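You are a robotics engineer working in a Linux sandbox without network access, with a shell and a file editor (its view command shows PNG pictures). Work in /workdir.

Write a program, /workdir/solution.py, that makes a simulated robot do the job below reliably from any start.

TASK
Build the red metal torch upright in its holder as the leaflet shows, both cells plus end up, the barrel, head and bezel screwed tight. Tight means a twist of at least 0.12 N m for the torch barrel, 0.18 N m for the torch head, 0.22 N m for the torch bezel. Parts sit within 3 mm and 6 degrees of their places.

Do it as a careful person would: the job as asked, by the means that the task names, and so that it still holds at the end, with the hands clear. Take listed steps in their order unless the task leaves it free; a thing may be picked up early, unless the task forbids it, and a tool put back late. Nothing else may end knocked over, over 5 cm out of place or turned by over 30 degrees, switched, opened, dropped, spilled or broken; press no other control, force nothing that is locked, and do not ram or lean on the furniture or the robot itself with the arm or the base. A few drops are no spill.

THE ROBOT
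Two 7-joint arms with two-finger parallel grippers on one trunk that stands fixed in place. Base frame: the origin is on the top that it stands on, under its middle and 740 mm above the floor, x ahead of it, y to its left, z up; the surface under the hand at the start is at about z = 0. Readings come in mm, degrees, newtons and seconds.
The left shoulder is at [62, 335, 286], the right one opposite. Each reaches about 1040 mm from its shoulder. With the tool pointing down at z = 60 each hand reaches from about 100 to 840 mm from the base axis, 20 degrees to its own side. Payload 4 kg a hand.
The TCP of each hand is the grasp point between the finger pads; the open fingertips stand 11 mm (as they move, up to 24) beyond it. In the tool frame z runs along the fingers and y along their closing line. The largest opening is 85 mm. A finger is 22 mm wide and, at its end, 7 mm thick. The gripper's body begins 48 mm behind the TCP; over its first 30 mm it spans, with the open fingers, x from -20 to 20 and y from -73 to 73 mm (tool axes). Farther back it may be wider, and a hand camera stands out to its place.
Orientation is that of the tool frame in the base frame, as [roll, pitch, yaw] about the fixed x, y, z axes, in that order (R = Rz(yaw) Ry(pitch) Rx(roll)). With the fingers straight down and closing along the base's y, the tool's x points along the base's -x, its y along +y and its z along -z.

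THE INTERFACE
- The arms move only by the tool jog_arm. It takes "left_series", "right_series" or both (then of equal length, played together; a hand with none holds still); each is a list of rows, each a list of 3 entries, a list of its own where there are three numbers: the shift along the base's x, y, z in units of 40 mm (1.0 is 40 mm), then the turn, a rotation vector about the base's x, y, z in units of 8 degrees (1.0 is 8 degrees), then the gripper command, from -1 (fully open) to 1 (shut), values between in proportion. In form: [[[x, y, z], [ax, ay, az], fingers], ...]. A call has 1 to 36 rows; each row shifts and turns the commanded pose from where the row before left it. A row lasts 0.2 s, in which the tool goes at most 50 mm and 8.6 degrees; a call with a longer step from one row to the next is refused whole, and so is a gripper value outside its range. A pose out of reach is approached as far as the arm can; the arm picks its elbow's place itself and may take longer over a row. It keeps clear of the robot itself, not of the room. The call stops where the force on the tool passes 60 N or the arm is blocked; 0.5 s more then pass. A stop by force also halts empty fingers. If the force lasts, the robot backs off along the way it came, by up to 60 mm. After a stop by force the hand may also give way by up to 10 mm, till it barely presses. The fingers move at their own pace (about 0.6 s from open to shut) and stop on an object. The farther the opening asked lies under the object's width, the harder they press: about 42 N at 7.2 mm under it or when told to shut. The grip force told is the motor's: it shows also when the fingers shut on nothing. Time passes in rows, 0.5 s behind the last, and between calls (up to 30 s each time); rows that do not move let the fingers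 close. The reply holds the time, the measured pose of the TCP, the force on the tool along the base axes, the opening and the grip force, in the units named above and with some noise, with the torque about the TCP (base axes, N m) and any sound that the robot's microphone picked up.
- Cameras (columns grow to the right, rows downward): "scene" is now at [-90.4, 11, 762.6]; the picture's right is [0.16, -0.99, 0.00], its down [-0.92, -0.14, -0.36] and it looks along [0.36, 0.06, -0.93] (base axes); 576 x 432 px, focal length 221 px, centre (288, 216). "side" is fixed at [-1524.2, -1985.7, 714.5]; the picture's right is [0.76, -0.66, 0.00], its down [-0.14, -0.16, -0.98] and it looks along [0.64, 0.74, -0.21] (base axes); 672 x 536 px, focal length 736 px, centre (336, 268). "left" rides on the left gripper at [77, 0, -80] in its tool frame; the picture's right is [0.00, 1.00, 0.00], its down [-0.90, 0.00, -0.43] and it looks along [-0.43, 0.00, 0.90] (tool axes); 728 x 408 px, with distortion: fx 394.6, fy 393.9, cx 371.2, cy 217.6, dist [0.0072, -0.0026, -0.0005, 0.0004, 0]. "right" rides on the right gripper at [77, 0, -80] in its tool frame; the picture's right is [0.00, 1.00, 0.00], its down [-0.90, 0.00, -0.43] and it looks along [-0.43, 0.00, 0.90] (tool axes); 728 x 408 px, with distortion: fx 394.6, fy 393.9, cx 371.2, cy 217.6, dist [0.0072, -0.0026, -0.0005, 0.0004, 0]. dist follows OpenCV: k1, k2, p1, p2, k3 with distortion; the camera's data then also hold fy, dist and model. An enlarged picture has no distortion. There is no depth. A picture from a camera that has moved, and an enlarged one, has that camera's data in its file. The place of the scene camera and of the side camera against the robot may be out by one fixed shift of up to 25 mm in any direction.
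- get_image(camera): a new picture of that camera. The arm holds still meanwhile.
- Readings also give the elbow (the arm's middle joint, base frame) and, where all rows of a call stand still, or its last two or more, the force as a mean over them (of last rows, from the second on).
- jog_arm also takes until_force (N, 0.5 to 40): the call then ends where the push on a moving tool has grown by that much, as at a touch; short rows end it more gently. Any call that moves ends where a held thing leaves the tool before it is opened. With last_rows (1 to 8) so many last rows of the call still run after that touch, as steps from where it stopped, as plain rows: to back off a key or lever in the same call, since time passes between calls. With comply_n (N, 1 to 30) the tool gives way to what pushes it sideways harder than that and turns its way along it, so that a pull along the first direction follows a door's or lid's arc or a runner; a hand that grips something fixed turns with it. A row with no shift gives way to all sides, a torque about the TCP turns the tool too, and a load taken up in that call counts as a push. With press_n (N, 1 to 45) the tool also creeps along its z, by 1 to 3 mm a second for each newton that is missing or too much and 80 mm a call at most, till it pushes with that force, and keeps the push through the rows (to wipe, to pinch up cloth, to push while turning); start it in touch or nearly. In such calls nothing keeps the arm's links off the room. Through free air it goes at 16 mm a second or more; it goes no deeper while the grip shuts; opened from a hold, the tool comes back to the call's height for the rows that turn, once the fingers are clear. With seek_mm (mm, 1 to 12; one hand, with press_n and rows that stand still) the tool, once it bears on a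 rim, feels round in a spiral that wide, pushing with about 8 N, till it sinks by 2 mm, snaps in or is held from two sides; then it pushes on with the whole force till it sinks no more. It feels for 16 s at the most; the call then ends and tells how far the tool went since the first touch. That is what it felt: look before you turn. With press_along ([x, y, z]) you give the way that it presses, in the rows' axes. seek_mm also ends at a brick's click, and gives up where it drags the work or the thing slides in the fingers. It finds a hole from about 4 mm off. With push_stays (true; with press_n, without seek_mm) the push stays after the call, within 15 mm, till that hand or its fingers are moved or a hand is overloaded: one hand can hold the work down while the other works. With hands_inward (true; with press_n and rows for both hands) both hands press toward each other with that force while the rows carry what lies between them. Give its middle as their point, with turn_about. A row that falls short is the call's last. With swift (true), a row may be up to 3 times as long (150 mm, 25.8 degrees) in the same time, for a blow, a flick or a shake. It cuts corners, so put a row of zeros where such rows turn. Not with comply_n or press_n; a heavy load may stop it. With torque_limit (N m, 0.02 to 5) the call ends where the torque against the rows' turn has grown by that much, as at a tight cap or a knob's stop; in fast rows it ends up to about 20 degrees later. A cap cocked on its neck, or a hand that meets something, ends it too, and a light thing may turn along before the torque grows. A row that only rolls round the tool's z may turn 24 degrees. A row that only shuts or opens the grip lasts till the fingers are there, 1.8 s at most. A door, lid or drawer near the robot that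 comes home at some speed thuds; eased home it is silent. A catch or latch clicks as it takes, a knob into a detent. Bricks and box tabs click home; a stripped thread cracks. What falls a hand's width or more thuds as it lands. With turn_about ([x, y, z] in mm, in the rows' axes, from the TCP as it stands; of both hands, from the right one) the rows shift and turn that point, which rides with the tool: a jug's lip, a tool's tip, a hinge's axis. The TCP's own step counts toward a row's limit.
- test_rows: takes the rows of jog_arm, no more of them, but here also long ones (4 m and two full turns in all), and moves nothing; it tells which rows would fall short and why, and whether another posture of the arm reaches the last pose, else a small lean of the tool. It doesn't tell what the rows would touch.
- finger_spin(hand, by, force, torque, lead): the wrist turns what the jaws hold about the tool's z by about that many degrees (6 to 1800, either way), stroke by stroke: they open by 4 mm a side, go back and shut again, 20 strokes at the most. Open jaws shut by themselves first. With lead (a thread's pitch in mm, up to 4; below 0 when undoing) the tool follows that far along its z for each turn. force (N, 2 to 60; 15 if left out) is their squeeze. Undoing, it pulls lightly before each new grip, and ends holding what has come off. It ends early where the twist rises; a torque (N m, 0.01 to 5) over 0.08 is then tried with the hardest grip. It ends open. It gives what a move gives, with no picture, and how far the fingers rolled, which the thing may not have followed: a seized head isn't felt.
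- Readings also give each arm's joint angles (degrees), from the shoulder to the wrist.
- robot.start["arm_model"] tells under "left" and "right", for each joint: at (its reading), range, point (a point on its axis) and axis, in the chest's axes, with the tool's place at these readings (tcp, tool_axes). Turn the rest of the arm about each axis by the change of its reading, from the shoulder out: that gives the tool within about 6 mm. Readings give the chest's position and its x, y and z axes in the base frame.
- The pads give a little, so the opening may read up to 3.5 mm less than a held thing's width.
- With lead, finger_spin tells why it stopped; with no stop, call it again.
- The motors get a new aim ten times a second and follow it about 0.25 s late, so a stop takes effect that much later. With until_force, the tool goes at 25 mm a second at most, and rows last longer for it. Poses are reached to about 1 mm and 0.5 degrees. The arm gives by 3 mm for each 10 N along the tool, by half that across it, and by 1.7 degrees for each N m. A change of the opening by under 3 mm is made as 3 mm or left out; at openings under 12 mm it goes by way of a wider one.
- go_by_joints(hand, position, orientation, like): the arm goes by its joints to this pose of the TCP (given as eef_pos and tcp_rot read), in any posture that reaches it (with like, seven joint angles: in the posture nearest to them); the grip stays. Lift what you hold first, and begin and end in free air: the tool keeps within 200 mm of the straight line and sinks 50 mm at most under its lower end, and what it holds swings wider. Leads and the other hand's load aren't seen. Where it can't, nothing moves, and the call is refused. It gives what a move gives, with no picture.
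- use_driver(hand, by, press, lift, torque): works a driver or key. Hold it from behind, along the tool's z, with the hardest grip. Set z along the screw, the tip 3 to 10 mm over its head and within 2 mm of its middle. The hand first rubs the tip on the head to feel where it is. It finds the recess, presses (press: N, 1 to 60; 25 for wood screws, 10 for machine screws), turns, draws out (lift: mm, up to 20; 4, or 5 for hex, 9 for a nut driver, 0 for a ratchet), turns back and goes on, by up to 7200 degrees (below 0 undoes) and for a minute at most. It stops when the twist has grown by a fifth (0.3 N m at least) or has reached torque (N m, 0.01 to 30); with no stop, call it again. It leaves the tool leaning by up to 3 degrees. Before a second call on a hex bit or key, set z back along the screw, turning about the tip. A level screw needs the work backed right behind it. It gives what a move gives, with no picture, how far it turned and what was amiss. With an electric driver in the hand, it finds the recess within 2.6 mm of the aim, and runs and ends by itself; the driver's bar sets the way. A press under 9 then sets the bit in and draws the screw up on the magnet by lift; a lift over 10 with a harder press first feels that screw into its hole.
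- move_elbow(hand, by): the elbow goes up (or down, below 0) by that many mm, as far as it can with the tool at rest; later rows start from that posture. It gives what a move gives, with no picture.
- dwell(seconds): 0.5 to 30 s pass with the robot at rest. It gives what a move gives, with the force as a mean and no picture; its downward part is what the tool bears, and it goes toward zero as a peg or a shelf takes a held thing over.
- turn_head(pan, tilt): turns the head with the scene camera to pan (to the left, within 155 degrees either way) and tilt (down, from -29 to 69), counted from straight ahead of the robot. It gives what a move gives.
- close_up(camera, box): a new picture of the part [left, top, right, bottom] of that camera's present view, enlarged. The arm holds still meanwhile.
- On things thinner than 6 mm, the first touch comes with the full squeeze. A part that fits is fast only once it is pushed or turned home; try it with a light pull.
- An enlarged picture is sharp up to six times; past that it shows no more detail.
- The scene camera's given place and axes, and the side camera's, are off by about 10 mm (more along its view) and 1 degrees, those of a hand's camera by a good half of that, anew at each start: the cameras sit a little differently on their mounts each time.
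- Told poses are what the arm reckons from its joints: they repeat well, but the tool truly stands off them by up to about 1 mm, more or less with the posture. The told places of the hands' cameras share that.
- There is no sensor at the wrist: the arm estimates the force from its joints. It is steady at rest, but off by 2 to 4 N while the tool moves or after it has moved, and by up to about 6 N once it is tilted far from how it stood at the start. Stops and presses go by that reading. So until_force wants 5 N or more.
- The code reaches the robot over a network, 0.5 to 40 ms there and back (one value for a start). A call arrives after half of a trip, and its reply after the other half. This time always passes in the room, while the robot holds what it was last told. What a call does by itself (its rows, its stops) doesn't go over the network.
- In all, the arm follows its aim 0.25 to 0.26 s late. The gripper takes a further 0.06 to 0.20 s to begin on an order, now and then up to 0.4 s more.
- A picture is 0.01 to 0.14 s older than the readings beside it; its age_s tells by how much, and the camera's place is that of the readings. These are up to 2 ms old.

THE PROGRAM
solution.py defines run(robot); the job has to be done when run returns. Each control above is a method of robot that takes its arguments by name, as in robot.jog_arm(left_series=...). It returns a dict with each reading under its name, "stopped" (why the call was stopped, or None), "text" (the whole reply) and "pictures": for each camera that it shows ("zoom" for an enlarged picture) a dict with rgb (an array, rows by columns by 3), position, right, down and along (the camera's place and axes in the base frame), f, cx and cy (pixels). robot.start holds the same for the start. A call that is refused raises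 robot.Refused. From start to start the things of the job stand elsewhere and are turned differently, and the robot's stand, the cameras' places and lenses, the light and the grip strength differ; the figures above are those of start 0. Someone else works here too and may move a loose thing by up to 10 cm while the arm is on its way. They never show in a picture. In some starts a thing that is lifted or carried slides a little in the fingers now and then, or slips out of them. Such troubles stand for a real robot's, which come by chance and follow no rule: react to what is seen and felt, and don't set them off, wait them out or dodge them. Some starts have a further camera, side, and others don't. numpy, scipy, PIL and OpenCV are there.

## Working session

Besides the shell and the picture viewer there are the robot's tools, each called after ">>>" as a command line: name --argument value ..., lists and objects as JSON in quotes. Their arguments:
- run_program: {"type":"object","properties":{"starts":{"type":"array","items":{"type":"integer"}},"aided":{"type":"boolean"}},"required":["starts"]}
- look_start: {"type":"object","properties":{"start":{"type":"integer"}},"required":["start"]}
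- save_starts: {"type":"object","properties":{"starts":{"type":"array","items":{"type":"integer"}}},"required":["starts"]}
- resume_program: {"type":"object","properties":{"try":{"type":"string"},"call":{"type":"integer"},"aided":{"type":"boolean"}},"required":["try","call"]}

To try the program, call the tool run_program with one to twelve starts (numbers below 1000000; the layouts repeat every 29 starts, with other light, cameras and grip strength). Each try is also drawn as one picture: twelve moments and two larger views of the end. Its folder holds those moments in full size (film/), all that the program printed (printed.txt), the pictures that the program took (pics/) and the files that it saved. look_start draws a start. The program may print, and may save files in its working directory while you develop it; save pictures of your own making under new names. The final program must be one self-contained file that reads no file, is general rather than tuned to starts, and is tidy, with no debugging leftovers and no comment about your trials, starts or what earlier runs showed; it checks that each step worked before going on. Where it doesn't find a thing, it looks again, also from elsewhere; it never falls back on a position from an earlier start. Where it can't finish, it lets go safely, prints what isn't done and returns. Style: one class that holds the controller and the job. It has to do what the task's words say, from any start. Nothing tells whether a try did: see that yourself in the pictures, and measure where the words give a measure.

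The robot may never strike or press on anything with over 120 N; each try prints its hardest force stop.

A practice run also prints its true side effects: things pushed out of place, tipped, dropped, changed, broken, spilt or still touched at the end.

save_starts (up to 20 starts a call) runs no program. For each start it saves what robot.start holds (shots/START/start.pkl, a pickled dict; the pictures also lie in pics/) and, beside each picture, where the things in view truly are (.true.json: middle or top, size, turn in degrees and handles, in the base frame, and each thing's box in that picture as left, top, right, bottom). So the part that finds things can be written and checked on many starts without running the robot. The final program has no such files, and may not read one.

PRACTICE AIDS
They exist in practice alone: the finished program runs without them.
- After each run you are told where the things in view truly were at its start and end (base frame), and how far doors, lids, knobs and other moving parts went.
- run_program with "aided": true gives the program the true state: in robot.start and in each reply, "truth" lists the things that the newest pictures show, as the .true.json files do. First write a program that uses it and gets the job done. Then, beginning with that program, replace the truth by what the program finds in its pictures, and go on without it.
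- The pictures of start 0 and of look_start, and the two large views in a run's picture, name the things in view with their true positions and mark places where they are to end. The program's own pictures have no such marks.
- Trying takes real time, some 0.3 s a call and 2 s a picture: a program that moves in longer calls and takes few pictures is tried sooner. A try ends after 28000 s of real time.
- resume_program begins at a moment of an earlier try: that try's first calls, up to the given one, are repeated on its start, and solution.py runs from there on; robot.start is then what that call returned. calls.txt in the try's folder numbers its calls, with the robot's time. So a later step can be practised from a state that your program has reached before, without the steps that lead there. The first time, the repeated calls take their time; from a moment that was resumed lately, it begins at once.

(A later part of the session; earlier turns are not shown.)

```bash
cd /workdir; sed -n 900,1330p solution.py
```

```text
def into_frame(p, R, thing):
    return changed(thing, at=R.T @ (thing.at - p), R=R.T @ thing.R)


def out_of_frame(p, R, thing):
    return changed(thing, at=p + R @ thing.at, R=R @ thing.R)


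def filling(thing):
    """Balls (x, y, z, radius) along the thing's axis."""
    radius, height = RADIUS[thing.name], HEIGHT[thing.name]
    end = min(0.7 * radius / height, 0.5)
    return np.array([[*on_axis(thing, share), radius] for share in np.linspace(end, 1 - end, int(height / radius) + 1)])


def level_heading(R):
    """The level direction toward the camera's side of a tool that closes level."""
    return unit(np.cross(UP, R[..., 1]))


# ---------------------------------------------------------------- the job

class TorchJob:
    def __init__(self, robot):
        self.robot = robot
        self.state = robot.start
        self.rng = np.random.default_rng(0)
        self.arms = {h: arm_from(robot.start["arm_model"][h], np.array(robot.start["chest position"])) for h in HANDS}
        self.opening = {h: 85.0 for h in HANDS}
        self.load = {h: None for h in HANDS}
        self.lens, self.correction = {}, {h: np.zeros(6) for h in HANDS}
        for hand in HANDS:
            lens, (p, R) = picture_from(robot.start["pictures"][hand]), self.pose(hand)
            lens.at, lens.axes = R.T @ (lens.at - p), R.T @ lens.axes
            self.lens[hand] = lens
        self.fixed = list(MAST)
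        for arm in self.arms.values():
            x, y, z = arm.shoulder
            self.fixed += [cylinder((x, y, 0), (x, y, z), 48), cylinder((x - 36, y, 0), (x - 36, y, 110), 32)]
        self.berth = BERTHS[0]
        self.room = None
        self.bulk = None
        self.views = []
        self.leaflets = []
        self.things = []
        self.phantoms = []
        self.stack = []
        self.tint = {}
        self.last_seen = {}
        self.holder = None
        self.setbacks = 0

    # ------------------------------------------------------------ readings and moves

    def call(self, control, **arguments):
        try:
            reply = getattr(self.robot, control)(**arguments)
        except self.robot.Refused as refusal:
            raise Refusal("%s was refused: %s" % (control, refusal))
        if "left_eef_pos" in reply:
            self.state = reply
        return reply

    def pose(self, hand):
        return (np.array(self.state[hand + "_eef_pos"], float),
                Rotation.from_euler("xyz", self.state[hand + "_tcp_rot"], degrees=True).as_matrix())

    def joints(self, hand):
        return np.array(self.state[hand + "_joint angles"], float)

    def width(self, hand):
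        return float(self.state[hand + "_grip_width"])

    def jog(self, hand, steps, **options):
        """Plays (shift, turn) steps; returns why the arm stopped early, or None."""
        fingers = float(np.clip(1 - self.opening[hand] / 42.5, -1, 1))
        rows = [[[float(v) / 40 for v in shift], [float(v) / 8 for v in turn], fingers] for shift, turn in steps]
        for first in range(0, len(rows), 36):
            stopped = self.call("jog_arm", **{hand + "_series": rows[first:first + 36]}, **options)["stopped"]
            if stopped:
                return stopped
        return None

    def move(self, hand, p, R=None, step=20.0, **options):
        """A straight move of the TCP, in rows of at most step."""
        at, frame = self.pose(hand)
        turn = Rotation.from_matrix((frame if R is None else R) @ frame.T).as_rotvec(degrees=True)
        n = int(max(1, np.ceil(np.linalg.norm(p - at) / step), np.ceil(np.linalg.norm(turn) / 6)))
        return self.jog(hand, [((p - at) / n, turn / n)] * n, **options)

    def set_fingers(self, hand, opening):
        self.opening[hand] = float(np.clip(opening, 0, 85))
        self.jog(hand, [(np.zeros(3), np.zeros(3))])

    # ------------------------------------------------------------ keeping clear

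    def robot_balls(self, hand, q=None, width=None):
        """Balls (x, y, z, radius) that fill this arm and its hand."""
        p, R, points, _ = forward(self.arms[hand], self.joints(hand) if q is None else q)
        width = self.width(hand) if width is None else width
        tool, (centres, radii) = np.vstack([finger_balls(width), body_balls(width)]), link_balls(points)
        return np.vstack([np.c_[tool[:, :3] @ R[0].T + p, tool[:, 3]], np.c_[centres[0], radii]])

    def screens(self, hand, q=None, width=None):
        """Balls for all of the robot that may stand between this hand's camera (or the head's) and the bench."""
        balls = [np.c_[c[:3] + np.linspace(-1, 1, int(2.5 * c[6] / c[7]) + 2)[:, None] * max(c[6] - c[7] / 2, 0) * c[3:6],
                       np.full(int(2.5 * c[6] / c[7]) + 2, 1.05 * c[7])] for c in self.fixed if c[7] < 100]
        for h in HANDS:
            own = self.robot_balls(h, q, width) if h == hand else self.robot_balls(h)
            balls.append(np.delete(own, len(finger_balls(0)), 0) if h == hand else own)
        return np.vstack(balls)

    def solids(self, skip=()):
        return [c for thing in self.things if not any(thing is s for s in skip) for c in thing_cylinders(thing)]

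    def room_distance(self, points):
        """Distance to the walls and to the bulky things on the bench."""
        low, high = self.room
        walls = np.minimum(points[..., :2] - low, high - points[..., :2]).min(-1)
        if self.bulk is None:
            return np.minimum(walls, points[..., 2] - TALLEST)
        index = np.round((points - BENCH[0, 0]) / [CELL, CELL, 2 * CELL]).astype(int)
        index = np.clip(index, 0, np.array(self.bulk.shape) - 1)
        above = np.maximum(points[..., 2] - (self.bulk.shape[2] - 1) * 2 * CELL, 0)
        bulk = self.bulk[index[..., 0], index[..., 1], index[..., 2]] + above
        return np.min([walls, bulk] + [leaflet_distance(points, leaflet) + 3 for leaflet in self.leaflets], 0)

    def clearance(self, hand, q, width, touch=(), load=None, other=PARKED, margin=0):
        """The room to spare round the arm in each posture (below 0: too close), with the other arm in its posture.

        The fingers may be at the things in touch; the hand and its load keep the margin besides."""
        spare = np.full(len(q), -1e3)
        good = ~np.isnan(q[:, 0])
        if not good.any():
            return spare
        p, R, points, _ = forward(self.arms[hand], q[good])

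        def placed(balls):
            return np.float32(p[:, None] + balls[:, :3] @ R.transpose(0, 2, 1)), balls[:, 3]

        def gap(a, ra, b, rb):
            return (np.linalg.norm(a[:, :, None] - b[:, None], axis=-1) - ra[:, None] - rb).min((1, 2))

        (body, rb), (links, rl) = placed(body_balls(width)), link_balls(points)
        tips, rt = placed(finger_balls(width) if load is None else np.vstack([finger_balls(width), load]))
        other = self.robot_balls(OTHER[hand], other)[len(finger_balls(0)):]
        links, upper = np.float32(links), slice(0, 5)
        gaps = [gap(body, rb, links[:, upper], rl[upper]) - 15, gap(tips, rt, links[:, upper], rl[upper]) - 15,
                gap(body[:, [0, 8, 14]], rb[[0, 8, 14]], links[:, 7:12], rl[7:12]) - 20]
        for centres, radii, reserve, solids, floor in ((tips, rt, 1 + margin, self.solids(touch), 50 if touch else 0),
                                                       (body, rb, 4 + margin, self.solids(), 0),
                                                       (links[:, 3:], rl[3:], 12, self.solids(), 0)):
            near = np.minimum(cylinder_distance(centres, solids), self.room_distance(centres) - 3)
            near = np.minimum(near, cylinder_distance(centres, self.fixed) - self.berth)
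            gaps += [(np.minimum(near, centres[..., 2] + floor) - radii).min(1) - reserve,
                     gap(centres, radii, np.float32(other[None, :, :3]), other[:, 3]) - 25]
        spare[good] = np.min(gaps, 0)
        return spare

    def route(self, hand, goal, margin):
        """Postures from the present one to the goal with clear straight lines in joint space between them."""
        arm, ends = self.arms[hand], np.array([self.joints(hand), goal])
        spare = functools.partial(self.clearance, hand, width=self.width(hand), load=self.load_balls(hand),
                                  other=self.joints(OTHER[hand]), margin=margin)
        at_ends, weights = spare(ends), np.array([1, 1, 1, 1, 0.7, 0.7, 0.3])

        def advance(a, b):
            """How far the arm gets from a toward b, and whether that is all the way."""
            line = np.linspace(a, b, int(np.abs((b - a) * weights).max() / 1.5) + 2)
            need = np.minimum(0, (at_ends - 2 + margin / 40 * np.abs(line[:, None] - ends).max(2)).min(1))
            for first in range(0, len(line), 24):
                blocked = np.flatnonzero(spare(line[first:first + 24]) < need[first:first + 24])
                if len(blocked):
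                    return line[max(first + blocked[0] - 3, 0)], False
            return b, True

        def grow(paths, target):
            nearest = min(paths, key=lambda path: np.linalg.norm((path[-1] - target) * weights))
            reached, whole = advance(nearest[-1], target)
            paths.append(nearest + [reached])
            return whole

        def aim(tries):
            shares = self.rng.random(7) if tries % 3 else self.rng.random()
            scatter = self.rng.normal(0, 8 + tries / 8, 7) - self.rng.random() * np.array([0, 25, 0, 20, 0, 0, 0])
            return np.clip(ends[0] + shares * (goal - ends[0]) + scatter, arm.low + 10, arm.high - 10)

        if advance(*ends)[1]:
            return [goal]
        trees = [[[end]] for end in ends]
        p, R, _, _ = forward(arm, ends)
        for tree, raised in zip(trees, follow(arm, ends, p + 100 * UP, R, 6)):
            if not np.isnan(raised[0]):
                grow(tree, raised)
        for tries in range(500):
            grow(trees[tries % 2], aim(tries))
            if grow(trees[1 - tries % 2], trees[tries % 2][-1][-1]):
                break
        else:
            raise Setback("no clear way for the %s arm" % hand)
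        path = trees[0][-1] + trees[1][-1][-2::-1]
        for _ in range(3):
            path = [q for a, b in zip(path, path[1:]) for q in np.linspace(a, b, 3, endpoint=False)] + [path[-1]]
            short, k = [path[0]], 0
            while k < len(path) - 1:
                k = next((n for n in range(len(path) - 1, k + 1, -1) if advance(path[k], path[n])[1]), k + 1)
                short.append(path[k])
            path = short[::-1]
        return path[-2::-1]

    def glide(self, hand, goal):
        """A straight line in joint space, in pieces that are nearly straight for the tool too."""
        arm, start = self.arms[hand], self.joints(hand)
        ends = forward(arm, np.linspace(start, goal, 3))[0]
        pieces = int(np.sqrt(np.linalg.norm(ends[1] - (ends[0] + ends[2]) / 2) / 35)) + 1
        for q in np.linspace(start, goal, pieces + 1)[1:]:
            p, R, _, _ = forward(arm, q)
            reply = self.call("go_by_joints", hand=hand, position=p[0].tolist(), like=q.tolist(),
                              orientation=Rotation.from_matrix(R[0]).as_euler("xyz", degrees=True).tolist())
            if reply["stopped"]:
                raise Setback("the %s arm was stopped: %s" % (hand, reply["stopped"]))

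    def travel(self, hand, goal):
        """Takes the arm through free air to this posture; by a wider way if the robot finds one too close."""
        for margin in (10, 30, 55):
            try:
                for target in self.route(hand, goal, margin) if np.abs(goal - self.joints(hand)).max() > 0.5 else ():
                    self.glide(hand, target)
                return
            except Refusal as refusal:
                print(refusal)
        raise Setback("the %s arm is not let through" % hand)

    def travel_to_any(self, hand, goals):
        """Travels to the first of these postures that can be reached; returns its index."""
        for index, goal in enumerate(goals[:5]):
            try:
                self.travel(hand, goal)
                return index
            except Setback as setback:
                print(setback)
                if self.load[hand] and not self.holding(hand):
                    raise
        raise Setback("the %s arm reaches none of the poses" % hand)

    def parked(self, hand):
        return np.abs(self.joints(hand) - PARKED).max() < 10

    def park(self, hand):
        """Stands the arm up over its own base, above the other arm's work."""
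        if not self.parked(hand):
            self.travel_to_any(hand, [PARKED + [0, lean, 0, 0, 0, 0, 0] for lean in (0, 6, -6)])

    def take_turn(self, hand):
        """Gives the bench to this hand."""
        self.park(OTHER[hand])

    # ------------------------------------------------------------ cameras

    def camera_at(self, hand, p, R):
        """The hand's camera with the tool at this pose."""
        lens = self.lens[hand]
        return shifted_camera(changed(lens, at=p + R @ lens.at, axes=R @ lens.axes), self.correction[hand])

    def corrected(self, picture):
        """The picture with the camera where it is now known to sit."""
        camera = shifted_camera(picture.told, self.correction[picture.hand])
        return changed(picture, at=camera.at, axes=camera.axes)

    def snap(self, hand, point=None, radius=None):
        """A picture from the hand's camera: all of its view, or enlarged round a point."""
        if point is None:
            shot = self.call("get_image", camera=hand)["pictures"][hand]
        else:
            camera = self.camera_at(hand, *self.pose(hand))
            size = np.array(camera.rgb.shape[1::-1])
            half = size * np.clip(1.1 * camera.focal[1] * radius / ((point - camera.at) @ camera.axes[:, 2]) / size[1],
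                                  1 / 12, 0.45)
            middle = np.clip(project(camera, point), half, size - half)
            box = np.r_[np.ceil(middle - half), np.floor(middle + half)].astype(int).tolist()
            shot = self.call("close_up", camera=hand, box=box)["pictures"]["zoom"]
        told = picture_from(shot)
        told = changed(told, hand=hand, screens=self.screens(hand))
        return self.corrected(changed(told, told=told))

    # ------------------------------------------------------------ the bench

    def find_room(self):
        """The arms keep over the bench or where the robot already stood, for walls may adjoin it."""
        self.call("turn_head", pan=0, tilt=69)
        mat = np.zeros(BENCH.shape[:2], bool)
        for shot in (self.robot.start["pictures"]["scene"], self.call("get_image", camera="scene")["pictures"]["scene"]):
            mat |= bench_view(changed(picture_from(shot), screens=np.zeros((0, 4))))[1]
        self.stood = np.vstack([self.robot_balls(h) for h in HANDS] + [[*MAST[2][:3], 70]])
        self.set_room(mat, 15)

    def set_room(self, mat, doubt):
        seen = BENCH[cv2.morphologyEx(np.uint8(mat), cv2.MORPH_OPEN, disc(3)) > 0][:, :2]
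        if not len(seen):
            raise Setback("the bench is not seen")
        self.bench = np.percentile(seen, [0.3, 99.7], axis=0)
        low = np.minimum(self.bench[0] + doubt, (self.stood[:, :2] - self.stood[:, 3:]).min(0) - 16)
        high = np.maximum(self.bench[1] - doubt, (self.stood[:, :2] + self.stood[:, 3:]).max(0) + 16)
        self.room = (low, high)

    def lookouts(self, hand, heights=(430, 520), count=500):
        """Random clear postures from which the hand's camera looks down on the bench."""
        side = np.sign(self.arms[hand].shoulder[1])
        eye = np.c_[self.rng.uniform(-60, 480, count), side * self.rng.uniform(-150, 800, count),
                    self.rng.uniform(*heights, count)]
        R = tool_frame(self.rng.uniform(-180, 180, count), self.rng.uniform(5, 35, count))
        q = inverse(self.arms[hand], eye - R @ self.lens[hand].at, R, self.rng.normal(0, 12, count))
        return q[self.clearance(hand, q, 85, margin=12) > 3]

    def cover(self, hand, spots, wanted, enough):
        """Yields pictures from lookouts, chosen one by one to show as much as possible of what is still wanted."""
        self.set_fingers(hand, 85)
        q = self.lookouts(hand)
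        shown = np.zeros((len(q), len(spots)), bool)
        for k, (p, R) in enumerate(zip(*forward(self.arms[hand], q)[:2])):
            camera = self.camera_at(hand, p, R)
            steep = unit(camera.at - spots)[:, 2] > 0.8
            shown[k] = in_frame(camera, project(camera, spots), 25) & steep
            shown[k, shown[k]] = ~screened(camera.at, spots[shown[k]], self.screens(hand, q[k], 85) + [0, 0, 0, 8])
        while len(q):
            gain = shown @ wanted
            k = np.argmax(gain / (1 + np.abs(q - self.joints(hand)).max(1) / 500))
            if gain[k] < enough:
                return
            try:
                self.take_turn(hand)
                self.travel(hand, q[k])
            except Setback as setback:
                print(setback)
            else:
                wanted[shown[k]] *= 0.25
                yield self.snap(hand)
            q, shown = np.delete(q, k, 0), np.delete(shown, k, 0)

    def survey(self):
        """Looks over the bench with both hands' cameras."""
        x, y = grid(np.arange(max(self.bench[0, 0], -80), min(self.bench[1, 0], 440), 30),
                    np.arange(max(self.bench[0, 1], -720), min(self.bench[1, 1], 820), 30))
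        spots = np.c_[x, y, 0 * x]
        spots = spots[cylinder_distance(spots + 20 * UP, self.fixed) > 15]
        wanted = np.ones(len(spots))
        for hand in HANDS:
            own = np.sign(self.arms[hand].shoulder[1]) * spots[:, 1] > -30
            mine = wanted * own if hand == HANDS[0] else wanted
            for picture in self.cover(hand, spots, mine, 22):
                self.views.append(picture)
            wanted = np.where(own, mine, wanted)

    def take_stock(self):
        """Finds the leaflets, the parts and whatever else stands on the bench in the survey's pictures."""
        pictures = [self.corrected(picture) for picture in self.views]
        shown, bare, paper = np.array([bench_view(picture) for picture in pictures]).swapaxes(0, 1)
        self.set_room(bare.any(0), 0)
        count = np.maximum(shown.sum(0), 1)
        self.leaflets = [leaflet for leaflet in find_leaflets(bare.sum(0) / count, paper.sum(0) / count)
                         if self.on_bench(leaflet.at + 40 * leaflet.R[:, 0], 0)]
        backs = [(leaflet.at + LEAFLET.deep * leaflet.R[:, 0])[:2] for leaflet in self.leaflets]
        self.bench = np.percentile(np.vstack([self.bench, *backs]), [0, 100], axis=0)
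        self.things = []
        for thing in self.plausible(gather(pictures, AS_LAID_OUT)):
            missing = len(self.named(thing.name)) < 1 + (thing.name == "cell")
            if missing and not any(coincide(thing, other) for other in self.things):
                self.things.append(thing)
        for thing in self.things:
            self.raise_onto_plate(thing)
        for hand in HANDS:
            tints_seen = [mat_tint(picture.rgb) for picture in pictures if picture.hand == hand]
            self.tint[hand] = np.median([tint for tint in tints_seen if tint is not None], 0)
        self.map_bulk(pictures, shown, bare)

    def raise_onto_plate(self, thing):
        """A part that stands over the plate of the holder or of the peg stands on it."""
        for plate in self.named("holder") + self.named("peg"):
            piece, offset = PIECES[plate.name][0], (thing.at - plate.at) @ plate.R
            if thing.name in GRIP_HEIGHT and upright(thing) and (
                    np.abs(offset[:2] / [1, piece.stretch]) < WIDTH[plate.name] / 2).all():
                thing.at[2] = PLATE

    def on_bench(self, points, margin):
        return ((points[..., :2] > self.bench[0] + margin) & (points[..., :2] < self.bench[1] - margin)).all(-1)

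    def named(self, name):
        return [thing for thing in self.things if thing.name == name]

    def plausible(self, things):
        return [thing for thing in things if thing.fit > 0.3 and self.on_bench(thing.at, 0)
                and cylinder_distance(on_axis(thing, 0.5), self.fixed) > 0
                and all(leaflet_distance(thing.at * [1, 1, 0], leaflet) > 0 for leaflet in self.leaflets)]

    def map_bulk(self, pictures, shown, bare):
        """Carves the room that other things take up: every ray that ends on the mat or on a known part is free."""
        free = np.zeros(BENCH.shape[:2] + (len(LEVELS) + 1,), bool)
        free[..., -1] = True
        known = np.vstack([filling(thing) for thing in self.things] + [[0, 0, -100, 0]]) + [0, 0, 0, 9]
        for picture, seen, through in zip(pictures, shown, bare.copy()):
            through[seen] |= screened(picture.at, BENCH[seen], known)
            through = cv2.morphologyEx(np.uint8(through), cv2.MORPH_CLOSE, disc(1))
            eye = (picture.at - BENCH[0, 0])[1::-1] / CELL
            for k, z in enumerate(LEVELS[LEVELS < picture.at[2] - 60]):
                scale = 1 - z / picture.at[2]
                shrink = np.c_[scale * np.eye(2), (1 - scale) * eye]
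                free[..., k] |= cv2.warpAffine(through, shrink, through.shape[::-1], flags=cv2.INTER_NEAREST) > 0
        foot = self.on_bench(BENCH, 12) & ~free[..., 0] & (cylinder_distance(BENCH + 20 * UP, self.fixed) > 25)
        mapped = np.zeros_like(foot)
        for leaflet in self.leaflets:
            back, along, _ = np.moveaxis((BENCH - leaflet.at) @ leaflet.R, -1, 0)
            mapped |= (back > -60) & (np.abs(along) < LEAFLET.half + np.where(back < 40, 50, 8))
        tall = cv2.dilate(cv2.morphologyEx(np.uint8(foot & ~mapped), cv2.MORPH_OPEN, disc(28 / CELL)), disc(40 / CELL))
        low = cv2.dilate(cv2.morphologyEx(np.uint8(foot & shown.any(0)), cv2.MORPH_OPEN, disc(12 / CELL)), disc(2))
        height = np.where(mapped, 0, np.maximum(tall * TALLEST, low * 60.0))
        taken = ~free & (np.r_[LEVELS, TALLEST] < height[..., None])
        self.bulk = np.float32(ndimage.distance_transform_edt(~taken, (CELL, CELL, 2 * CELL))) - CELL

    def vantages(self, hand, point, radius, distance, tilts=(-5, 35), count=400):
        """Clear postures, nearest first, from which the hand's camera has a free view of a ball round the point."""
        lens, width = self.lens[hand], self.width(hand)
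        R = tool_frame(self.rng.uniform(-180, 180, count), self.rng.uniform(*tilts, count))
        sight = unit(np.c_[self.rng.uniform(-0.25, 0.25, count), self.rng.uniform(-0.25, 0.1, count), np.ones(count)])
        reach = self.rng.uniform(*distance, count)[:, None]
        p = point - np.einsum("nij,nj->ni", R, lens.at + reach * sight @ lens.axes.T)
        q = inverse(self.arms[hand], p, R, self.rng.normal(0, 15, count))
        q = q[self.clearance(hand, q, width, load=self.load_balls(hand), margin=15) > 3]
        q = q[np.argsort(np.abs(q - self.joints(hand)).max(1))]
        return np.array([posture for posture in q if self.sees(hand, posture, width, point, radius)]).reshape(-1, 7)
```

```bash
cd /workdir; sed -n 1330,1720p solution.py
```

```text
        return np.array([posture for posture in q if self.sees(hand, posture, width, point, radius)]).reshape(-1, 7)

    def sees(self, hand, q, width, point, radius):
        p, R, _, _ = forward(self.arms[hand], q)
        camera = self.camera_at(hand, p[0], R[0])
        rim = point + radius * np.array([(0, 0), (1, 0), (0, 1), (-1, 0), (0, -1)]) @ camera.axes[:, :2].T
        return in_frame(camera, project(camera, rim), 8).all() and not screened(
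            camera.at, rim, self.screens(hand, q, width)).any()

    # ------------------------------------------------------------ measuring

    def pictures_of(self, hand, thing, count):
        """Enlarged pictures of the thing from this many different sides."""
        self.take_turn(hand)
        middle, radius = on_axis(thing, 0.6), (45 if thing.name == "holder" else span(thing.name)) + 8
        pictures, taken = [], []
        for tilts, distance in (((0, 30), (170, 230)), ((-30, 0), (150, 220)), ((10, 45), (130, 190)),
                                ((-30, 10), (130, 180)), ((-10, 30), (130, 300)))[:count]:
            q = self.vantages(hand, middle, radius, distance, tilts, 700)
            if not len(q):
                q = self.vantages(hand, middle, radius, (130, 300), (-30, 50), 1500)
            p, R, _, _ = forward(self.arms[hand], q)
            sides = np.hstack([R[:, :, 1], 2 * unit(p + R @ self.lens[hand].at - middle)])
            alike = (sides @ np.array(taken).T).max(1) if taken else 0
            order = np.argsort(alike + np.abs(q - self.joints(hand)).max(1) / 250)
            taken.append(sides[order[self.travel_to_any(hand, q[order])]])
            pictures.append(self.snap(hand, middle, radius + 10))
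        return pictures

    def around(self, thing):
        """What may hide a part of the thing."""
        others = [other for other in self.things if other is not thing and np.linalg.norm(other.at - thing.at) < 200]
        return others + [self.held(hand) for hand in HANDS if self.load[hand]]

    def calibrate(self, hand, holder):
        """Finds how the hand's camera really sits, from views of the holder from all round it."""
        self.correction[hand], found = fit_mount(self.pictures_of(hand, holder, 5), holder, self.around(holder))
        holder.at, holder.R = found.at, found.R

    def held(self, hand):
        return out_of_frame(*self.pose(hand), self.load[hand])

    def measure(self, hand, thing, search, doubt=(5, 0.6, 0.01)):
        """The thing's pose as an enlarged picture from here shows it."""
        picture, others = self.snap(hand, on_axis(thing, 0.7), span(thing.name) + search + 3), self.around(thing)
        seen = best_fit(picture, thing, doubt, search, others)
        seen.likeness = likeness(picture, seen, self.tint[hand], others)[0]
        return seen

    def judge(self, pictures, guess, search, others):
        """The pose that the pictures show, sought from this guess, with a 'merit' to set against other guesses."""
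        seen = joint_fit(pictures, guess, search, others)
        seen.likeness, patches = np.mean([likeness(picture, seen, self.tint[picture.hand], others) for picture in pictures], 0)
        seen.merit = seen.fit + 0.4 * patches + 0.15 * convincing(seen) - 0.12 * max(abs(lowest(seen) - lowest(guess)) - 2, 0)
        return seen

    def study(self, thing, search=12):
        """The thing's pose, from the hand that sees it from three sides. On the bench it may be any way up."""
        for hand in sorted(HANDS, key=lambda h: self.parked(h) * 150 + abs(np.linalg.norm(self.arms[h].shoulder - thing.at) - 450)):
            try:
                pictures = self.pictures_of(hand, thing, 3)
            except Setback as setback:
                print(setback)
                continue
            judge = functools.partial(self.judge, pictures, search=search, others=self.around(thing))
            found, loose = [judge(thing)], apart(thing, self.holder) > 15
            found[0].merit += 0.15
            if loose:
                found.append(judge(end_for_end(thing)))
                if not any(map(convincing, found)) and max(seen.likeness for seen in found) > -0.7:
                    found += [judge(resting(thing.name, lie, spin, on_axis(thing, 0.5)))
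                              for lie in lies(thing.name) for spin in spins(thing.name, lie)[::2 if lie % 180 else 24]]
            seen = max(found, key=lambda seen: seen.merit)
            if (loose or thing.name == "reflector") and seen.fit < 0.6 and seen.likeness > 0.2:
                level, floor = (seen, 0) if loose else (changed(thing, R=np.eye(3)), thing.at[2])
                found = [judge(propped(level, spin, floor)) for spin in range(0, 360, 45)]
                seen = max([seen, *found], key=lambda seen: seen.merit)
            return seen
        print("no hand gets a good view of the %s" % thing.name)
        return changed(thing, fit=0, likeness=0)

    def confirm(self, thing):
        """Studies a loose thing and keeps it in mind at its true pose, or forgets it if it is not there."""
        seen = self.study(thing)
        if not convincing(seen):
            self.forget(thing)
            self.phantoms.append(thing)
            return False
        thing.at, thing.R, thing.studied = seen.at, seen.R, True
        if abs(lean_of(seen) - 90) > 87.5:
            thing.R = Rotation.align_vectors(UP * np.sign(seen.R[2, 2]), seen.R[:, 2])[0].as_matrix() @ seen.R
        self.things = [other for other in self.things if getattr(other, "studied", True)
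                       or not (coincide(other, thing) or other.name == thing.name != "cell")]
        return True

    def loose_parts(self, name):
        return [thing for thing in self.named(name) if not any(thing is part for part in self.stack)]

    def forget(self, thing):
        self.things = [other for other in self.things if other is not thing]
        self.last_seen[thing.name] = on_axis(thing, 0.5)

    def look_round(self, picture, lost=None, faint=False):
        """Notes the parts that the picture shows in new places. A lost part may lie any way up and pass for another."""
        tall = [filling(thing) + [0, 0, 0, 4] for thing in self.things if on_axis(thing, 1)[2] > 70]
        picture = changed(picture, screens=np.vstack([picture.screens, *tall]))
        ways_up = [(lost, lie) for lie in lies(lost) if lost]
        sightings = spot_things(picture, AS_LAID_OUT + ways_up[1:]) + (spot_things(picture, ways_up) if lost else [])
        for thing in self.plausible(sightings):
            rivals = [other for other in self.things if thing.name != lost or getattr(other, "studied", True)]
            rivals += [other for other in self.things + self.phantoms if other.name == thing.name]
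            sure = thing.fit > 0.6 or (faint and thing.name == lost)
            if sure and thing.name in GRIP_HEIGHT and not any(coincide(thing, other) for other in rivals):
                self.raise_onto_plate(thing)
                self.things.append(changed(thing, studied=False))

    def find(self, step):
        """A loose part for this step. If none is known, it is sought where it was last seen, on the torch and all over."""
        name = step.name

        def known():
            while self.loose_parts(name):
                thing = self.loose_parts(name)[0]
                if getattr(thing, "studied", upright(thing)) or self.confirm(thing):
                    return True
            return False

        for radius, faint in ((140, False), (320, False), (2000, False), (2000, True)):
            if known():
                break
            self.phantoms = [phantom for phantom in self.phantoms if phantom.name != name]
            spots = BENCH[::8, ::8].reshape(-1, 3)
            spots = spots[self.on_bench(spots, 10) & (cylinder_distance(spots + 20 * UP, self.fixed) > 15)]
            last = self.last_seen.get(name, self.holder.at)
            away = np.linalg.norm((spots - last)[:, :2], axis=1)
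            spots, wanted = spots[away < radius], np.exp(-away[away < radius] / 400)
            if radius > 320 or (last[2] > 20 and np.linalg.norm((last - self.holder.at)[:2]) < 20):
                self.things.append(changed(self.seat(step, step.rest), studied=False))
            for hand in sorted(HANDS, key=lambda h: np.linalg.norm(self.arms[h].shoulder - spots.mean(0))):
                pictures = self.cover(hand, spots, wanted, min(4, wanted.sum() / 12))
                while not known() and (picture := next(pictures, None)):
                    self.look_round(picture, name, faint)
        if not known():
            raise Setback("the %s is nowhere to be seen" % name)
        return self.loose_parts(name)[0]

    # ------------------------------------------------------------ planning grips

    def descent_room(self, hand, q, low, R, hover, opening, touch, load):
        """The room to spare as the hand goes from each posture to hover above low, and then straight down."""
        arm = self.arms[hand]
        spare, over = np.full(len(q), 1e3), low + hover[:, None] * UP
        start = forward(arm, np.nan_to_num(q))[0]
        for p, carrying in ((over, load), (low, None), ((low + over) / 2, None), ((start + over) / 2, load),
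                            ((3 * low + over) / 4, None), ((start + 3 * over) / 4, load)):
            q = follow(arm, np.where(spare[:, None] > 0, q, np.nan), p, R)
            spare = np.minimum(spare, self.clearance(hand, q, opening, touch, carrying))
        return spare

    def approaches(self, hand, grip, thing, hovers, opening, touch, look=True):
        """Ways to bring the hand down to its grip on the thing, each from a posture that looks at it as well as may be."""
        arm = self.arms[hand]
        sides, swivel = grid(azimuths(thing, grip), (0, -25, 25, -50, 50, -75, 75))
        low, R = tool_poses(thing, grip, sides)
        fits = self.clearance(hand, inverse(arm, low, R, swivel), opening, touch) > -6
        fits = np.flatnonzero(np.isin(sides, sides[fits]))
        if not len(fits):
            return []
        index, hover = grid(fits, hovers)
        low, R, swivel = (values[index.astype(int)] for values in (low, R, swivel))
        load, heading = filling(into_frame(low[0], R[0], thing)), level_heading(R)
        high = low + (max(hovers) + 15) * UP
        eye = high + R @ self.lens[hand].at - on_axis(thing, 0.5 + 0.5 * round(thing.R[2, 2]) * on_end(thing))
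        lean = np.degrees(np.arctan2((R[:, :, 2] * heading).sum(1), -R[:, 2, 2]))
        back = (eye * heading).sum(1) - eye[:, 2] * np.tan(np.radians(np.clip(0, 12 - lean, 20 - lean)))
        for skimp in (0, 0.5, 1) if look else (0,):
            q = inverse(arm, high - look * (1 - skimp) * np.clip(back, -60, 80)[:, None] * heading, R, swivel)
            spare = self.clearance(hand, q, opening, touch[:1], load) - 4
            k = np.flatnonzero(spare > 0)
            if len(k):
                spare[k] = np.minimum(spare[k], self.descent_room(hand, q[k], low[k], R[k], hover[k], opening, touch, load))
            if (spare > 0).any():
                break
        cost = (np.maximum(8 - spare, 0) * 4 + np.maximum(15 - joint_room(arm, q), 0) + np.abs(swivel) / 5 + 80 * skimp
                + (max(hovers) - hover) / 4 + self.rng.random(len(q)) * 5 * min(self.setbacks, 6))
        return [Record(q=q[k], low=low[k], R=R[k], cost=cost[k], hover=hover[k], opening=opening)
                for k in np.flatnonzero(spare > 0)]

    def plan_carry(self, thing, goals, touch=()):
        """The best hand, grip and approaches to take the thing to one of the goals, on what is in touch or on the bench."""
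        best, lifts = None, (60,) if thing.at[2] > 4 and upright(thing) else (60, 20)
        beside = [thing] + self.stack * int(apart(thing, self.holder) < 30)
        for grip in grips_on(thing):
            width = grip.widths[1]
            for hand in HANDS if best is None or grip.cost + 20 < best.cost else ():
                picks = next(filter(None, (self.approaches(hand, grip, thing, lifts, width + gap, beside)
                                           for gap in (14, 7))), [])
                for goal in goals if picks else ():
                    hover = max([on_axis(t, 1)[2] - goal.at[2] for t in touch], default=25) + 12
                    puts = self.approaches(hand, grip, goal, [hover], width + 7, [thing, *touch], bool(touch))
                    for pick in picks if puts else ():
                        costs = [put.cost + np.abs(put.q - pick.q).max() / 8 for put in puts]
                        cost = (grip.cost + pick.cost + min(costs) + np.abs(pick.q - self.joints(hand)).max() / 12
                                + 3 * (width + 14 - pick.opening) + getattr(goal, "cost", 0))
                        if best is None or cost < best.cost:
                            best = Record(cost=cost, hand=hand, grip=grip, pick=pick, beside=beside, goal=goal,
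                                          puts=[puts[k] for k in np.argsort(costs)])
                    if puts:
                        break
        return best

    def free_places(self, thing, room):
        """Places on the bench with this much room round them, well apart, the handiest for the work first."""
        places = BENCH[::4, ::4].reshape(-1, 3)
        places = places[self.on_bench(places, room + 30) & (places[:, 0] > 0) & (places[:, 0] < 440)]
        near = np.minimum(cylinder_distance(places + 5 * UP, self.solids([thing]) + self.fixed),
                          self.room_distance(places + 5 * UP) - 25)
        shoulders = np.array([arm.shoulder[:2] for arm in self.arms.values()])
        awkward = [np.maximum(np.abs(np.linalg.norm(points[..., None, :2] - shoulders, axis=-1) - 460) - 120, 0)
                   for points in (places, self.holder.at)]
        cost = ((awkward[0] + awkward[1]).min(1) + np.linalg.norm(places - self.holder.at, axis=1) / 5
                - np.minimum(near, room + 40) + np.maximum(150 - cylinder_distance(places, self.fixed), 0))
        chosen = []
        for place in places[near > room][np.argsort(cost[near > room])]:
            if len(chosen) < 8 and all(np.linalg.norm(place - other) > 70 for other in chosen):
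                chosen.append(place)
        return chosen

    def plan_halfway(self, thing, seat, touch):
        """A carry that leaves the thing on the bench where it is easier to take on from."""
        name, others = thing.name, self.things
        stands = [resting(name, 0, 0, place) for place in self.free_places(thing, RADIUS[name] + 25)]
        try:
            self.things = [other for other in others if other is not thing]
            stands = [stand for stand in stands if self.plan_carry(stand, [seat], touch)][:4]
        finally:
            self.things = others
        plan = self.plan_carry(thing, stands)
        for lie in () if upright(thing) else RELEASE.get(name, (90,)):
            goals = [resting(name, lie, spin, place)
                     for place in self.free_places(thing, span(name) + 15)[:3] for spin in range(0, 360, 45)]
            while plan is None and (option := self.plan_carry(thing, goals)):
                goals = [goal for goal in goals if goal is not option.goal]
                plan = option if self.plan_carry(option.goal, stands[:2]) else None
        return plan

    def plan_move(self, thing, seat):
        """The next carry on the thing's way to its seat."""
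        for berth in BERTHS:
            self.berth = berth
            plan = self.plan_carry(thing, [seat], self.stack) if upright(thing) else None
            plan = plan or self.plan_halfway(thing, seat, self.stack)
            if plan:
                return plan
        self.berth = BERTHS[0]
        return None

    def ways_out(self, thing):
        """Level shifts that take a hemmed-in part, lifted a little, clear of what is round it; the best first."""
        def room(points):
            return np.minimum(cylinder_distance(points, self.solids([thing]) + self.fixed), self.room_distance(points))

        heading, length = grid(np.radians(np.arange(0, 360, 15)), (40, 60, 90))
        shifts = length[:, None] * np.c_[np.cos(heading), np.sin(heading), 0 * heading]
        points, column = skin(thing)[::3], on_axis(thing, 0.5) * [1, 1, 0] + np.outer((5, 90), UP)
        passing = np.min([room(points + DRAG_LIFT * UP + share * shifts[:, None]).min(1)
                          for share in np.linspace(0, 1, 16)], 0)
        gain = np.minimum(room(column + shifts[:, None]).min(1), 90) - room(column).min()
        good = (passing > min(room(points + DRAG_LIFT * UP).min(), 3) - 1) & (gain > 15) & self.on_bench(column[0] + shifts, 40)
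        return shifts[good][np.argsort((length / 4 - gain)[good])]

    def plan_drag(self, thing):
        """Any pinch at all by which a hemmed-in part can be drawn out into the open."""
        shifts = self.ways_out(thing)[:12]
        p, R, widths = pinches(thing, self.rng)
        for first, hand in ((first, hand) for first in range(0, len(p) * (len(shifts) > 0), 100) for hand in HANDS):
            arm, batch = self.arms[hand], slice(first, first + 100)
            lows = inverse(arm, p[batch], R[batch], self.rng.normal(0, 25, len(p[batch])))
            for k in first + np.flatnonzero(self.clearance(hand, lows, widths[batch].min() + 9, [thing]) > -6):
                opening, frames, back = widths[k] + 9, R[[k] * len(shifts)], 55 * R[k, :, 2]
                ends, q = p[k] + shifts, lows[[k - first] * len(shifts)]
                for point in (p[k] - back / 2, p[k] - back, p[k], p[k] + DRAG_LIFT * UP,
                              (p[k] + ends) / 2 + DRAG_LIFT * UP, ends, ends - back):
                    q = follow(arm, q, point + 0 * shifts, frames, 4)
                    q[self.clearance(hand, q, opening, [thing]) < 0] = np.nan
                good = np.flatnonzero(~np.isnan(q[:, 0]))
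                if len(good):
                    return Record(hand=hand, q=follow(arm, lows[[k - first]], p[[k]] - back, R[[k]], 4)[0], low=p[k],
                                  R=R[k], back=back, width=widths[k], opening=opening, shift=shifts[good[0]])
        return None

    # ------------------------------------------------------------ taking and putting

    def settle(self, hand, p, R):
        """Moves straight to the pose and corrects what is left."""
        for _ in range(3):
            if self.move(hand, p, R, 15):
                raise Setback("the %s hand was stopped on its way" % hand)
            at, frame = self.pose(hand)
            if np.linalg.norm(at - p) < 0.3 and Rotation.from_matrix(R @ frame.T).magnitude() < 0.004:
                return

    def lower(self, hand, height, force=6.0, step=1.0):
        """Goes straight down till the TCP is at this height or the hand meets something; returns whether it did."""
        for again in range(4):
            before = self.pose(hand)[0][2]
            n = int(np.ceil((before - height) / step))
            if n < 1 or not self.jog(hand, [((height - before) / n * UP, np.zeros(3))] * n, until_force=force):
                return False
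            if (again and before - self.pose(hand)[0][2] < 1.5) or (self.load[hand] and not self.holding(hand)):
                break
            step = min(step, 1.0)
        return True

    def rise(self, hand, height):
        """Goes straight up till the TCP is at this height."""
        for _ in range(3):
            p = self.pose(hand)[0]
            if p[2] > height - 1 or not self.move(hand, np.r_[p[:2], height], step=12):
                return

    def load_balls(self, hand):
        return filling(self.load[hand]) if self.load[hand] else None

    def holding(self, hand):
        return self.width(hand) > self.opening[hand] + 1.5

    def close_in(self, hand, thing, grip, way, touch):
        """Looks at the thing from this approach and brings the open fingers down round it; returns that pose."""
        self.take_turn(hand)
        self.set_fingers(hand, way.opening)
        self.travel(hand, way.q)
        seen = self.measure(hand, thing, 10 if on_end(thing) else 4)
        self.look_round(self.snap(hand))
        if not convincing(seen):
            thing.studied = False
            raise Setback("the %s is not where it was" % thing.name)
        thing.at, thing.R = np.r_[seen.at[:2], thing.at[2]], seen.R
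        places, frames = tool_poses(thing, grip, azimuths(thing, grip))
        k = np.argmax((frames * way.R).sum((1, 2)))
        if self.descent_room(hand, self.joints(hand)[None], places[[k]], frames[[k]], np.array([way.hover]),
                             way.opening, touch, None)[0] < -2:
            raise Setback("there is less room round the %s than it seemed" % thing.name)
        p, R = places[k], frames[k]
        self.settle(hand, p + way.hover * UP, R)
        seen = self.measure(hand, thing, 3)
        if not convincing(seen) or apart(seen, thing) > 3:
            thing.studied = False
            raise Setback("the %s has moved" % thing.name)
        if self.lower(hand, p[2], 8, 3) and self.pose(hand)[0][2] > p[2] + 2:
            self.rise(hand, p[2] + way.hover)
            thing.studied = False
            raise Setback("the fingers met something on their way to the %s" % thing.name)
        self.settle(hand, p, R)
        return p, R

    def take(self, thing, plan):
        hand, way = plan.hand, plan.pick
        p, R = self.close_in(hand, thing, plan.grip, way, plan.beside)
        self.set_fingers(hand, grip_opening(thing.name))
        if not plan.grip.widths[0] - 3.2 < self.width(hand) < plan.grip.widths[1] + 2:
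            self.set_fingers(hand, way.opening)
            self.rise(hand, p[2] + way.hover)
            thing.studied = False
            raise Setback("the %s does not sit in the fingers as it should" % thing.name)
        self.forget(thing)
        self.load[hand] = changed(into_frame(p, R, thing), grip=plan.grip, width=self.width(hand), origin=thing)
        self.load[hand].image = self.view_load(hand, self.load[hand], 1.5)
        self.rise(hand, p[2] + way.hover)
        self.check_load(hand)

    def view_load(self, hand, expected, search):
        """The held part in the tool's frame as the camera shows it, sought that far from its expected pose."""
        p, R = self.pose(hand)
        seen = out_of_frame(p, R, expected)
        picture = self.snap(hand, on_axis(seen, 0.7), min(span(seen.name), 60) + 8)
        for reach in (search, 0):
            seen = fit_edges(picture, seen, [1.5, 0.7, 1.5, 0.3, 1.5, 0.3], reach, R)
        return into_frame(p, R, seen)

    def slid(self, hand):
        """Whether the held part has slid in the fingers since it was gripped."""
        load = self.load[hand]
        seen = self.view_load(hand, load.image, 0)
        shift, sight = on_axis(seen, 1) - on_axis(load.image, 1), unit(on_axis(seen, 1) - self.lens[hand].at)
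        return (abs(self.width(hand) - load.width) > 1.5 or seen.fit < 0.75 * load.image.fit
                or np.linalg.norm(np.cross(shift, sight)) > 2 or abs(shift @ sight) > 6)

    def check_load(self, hand):
        if not self.holding(hand):
            raise Setback("the %s has slipped out of the fingers" % self.load[hand].name)
```

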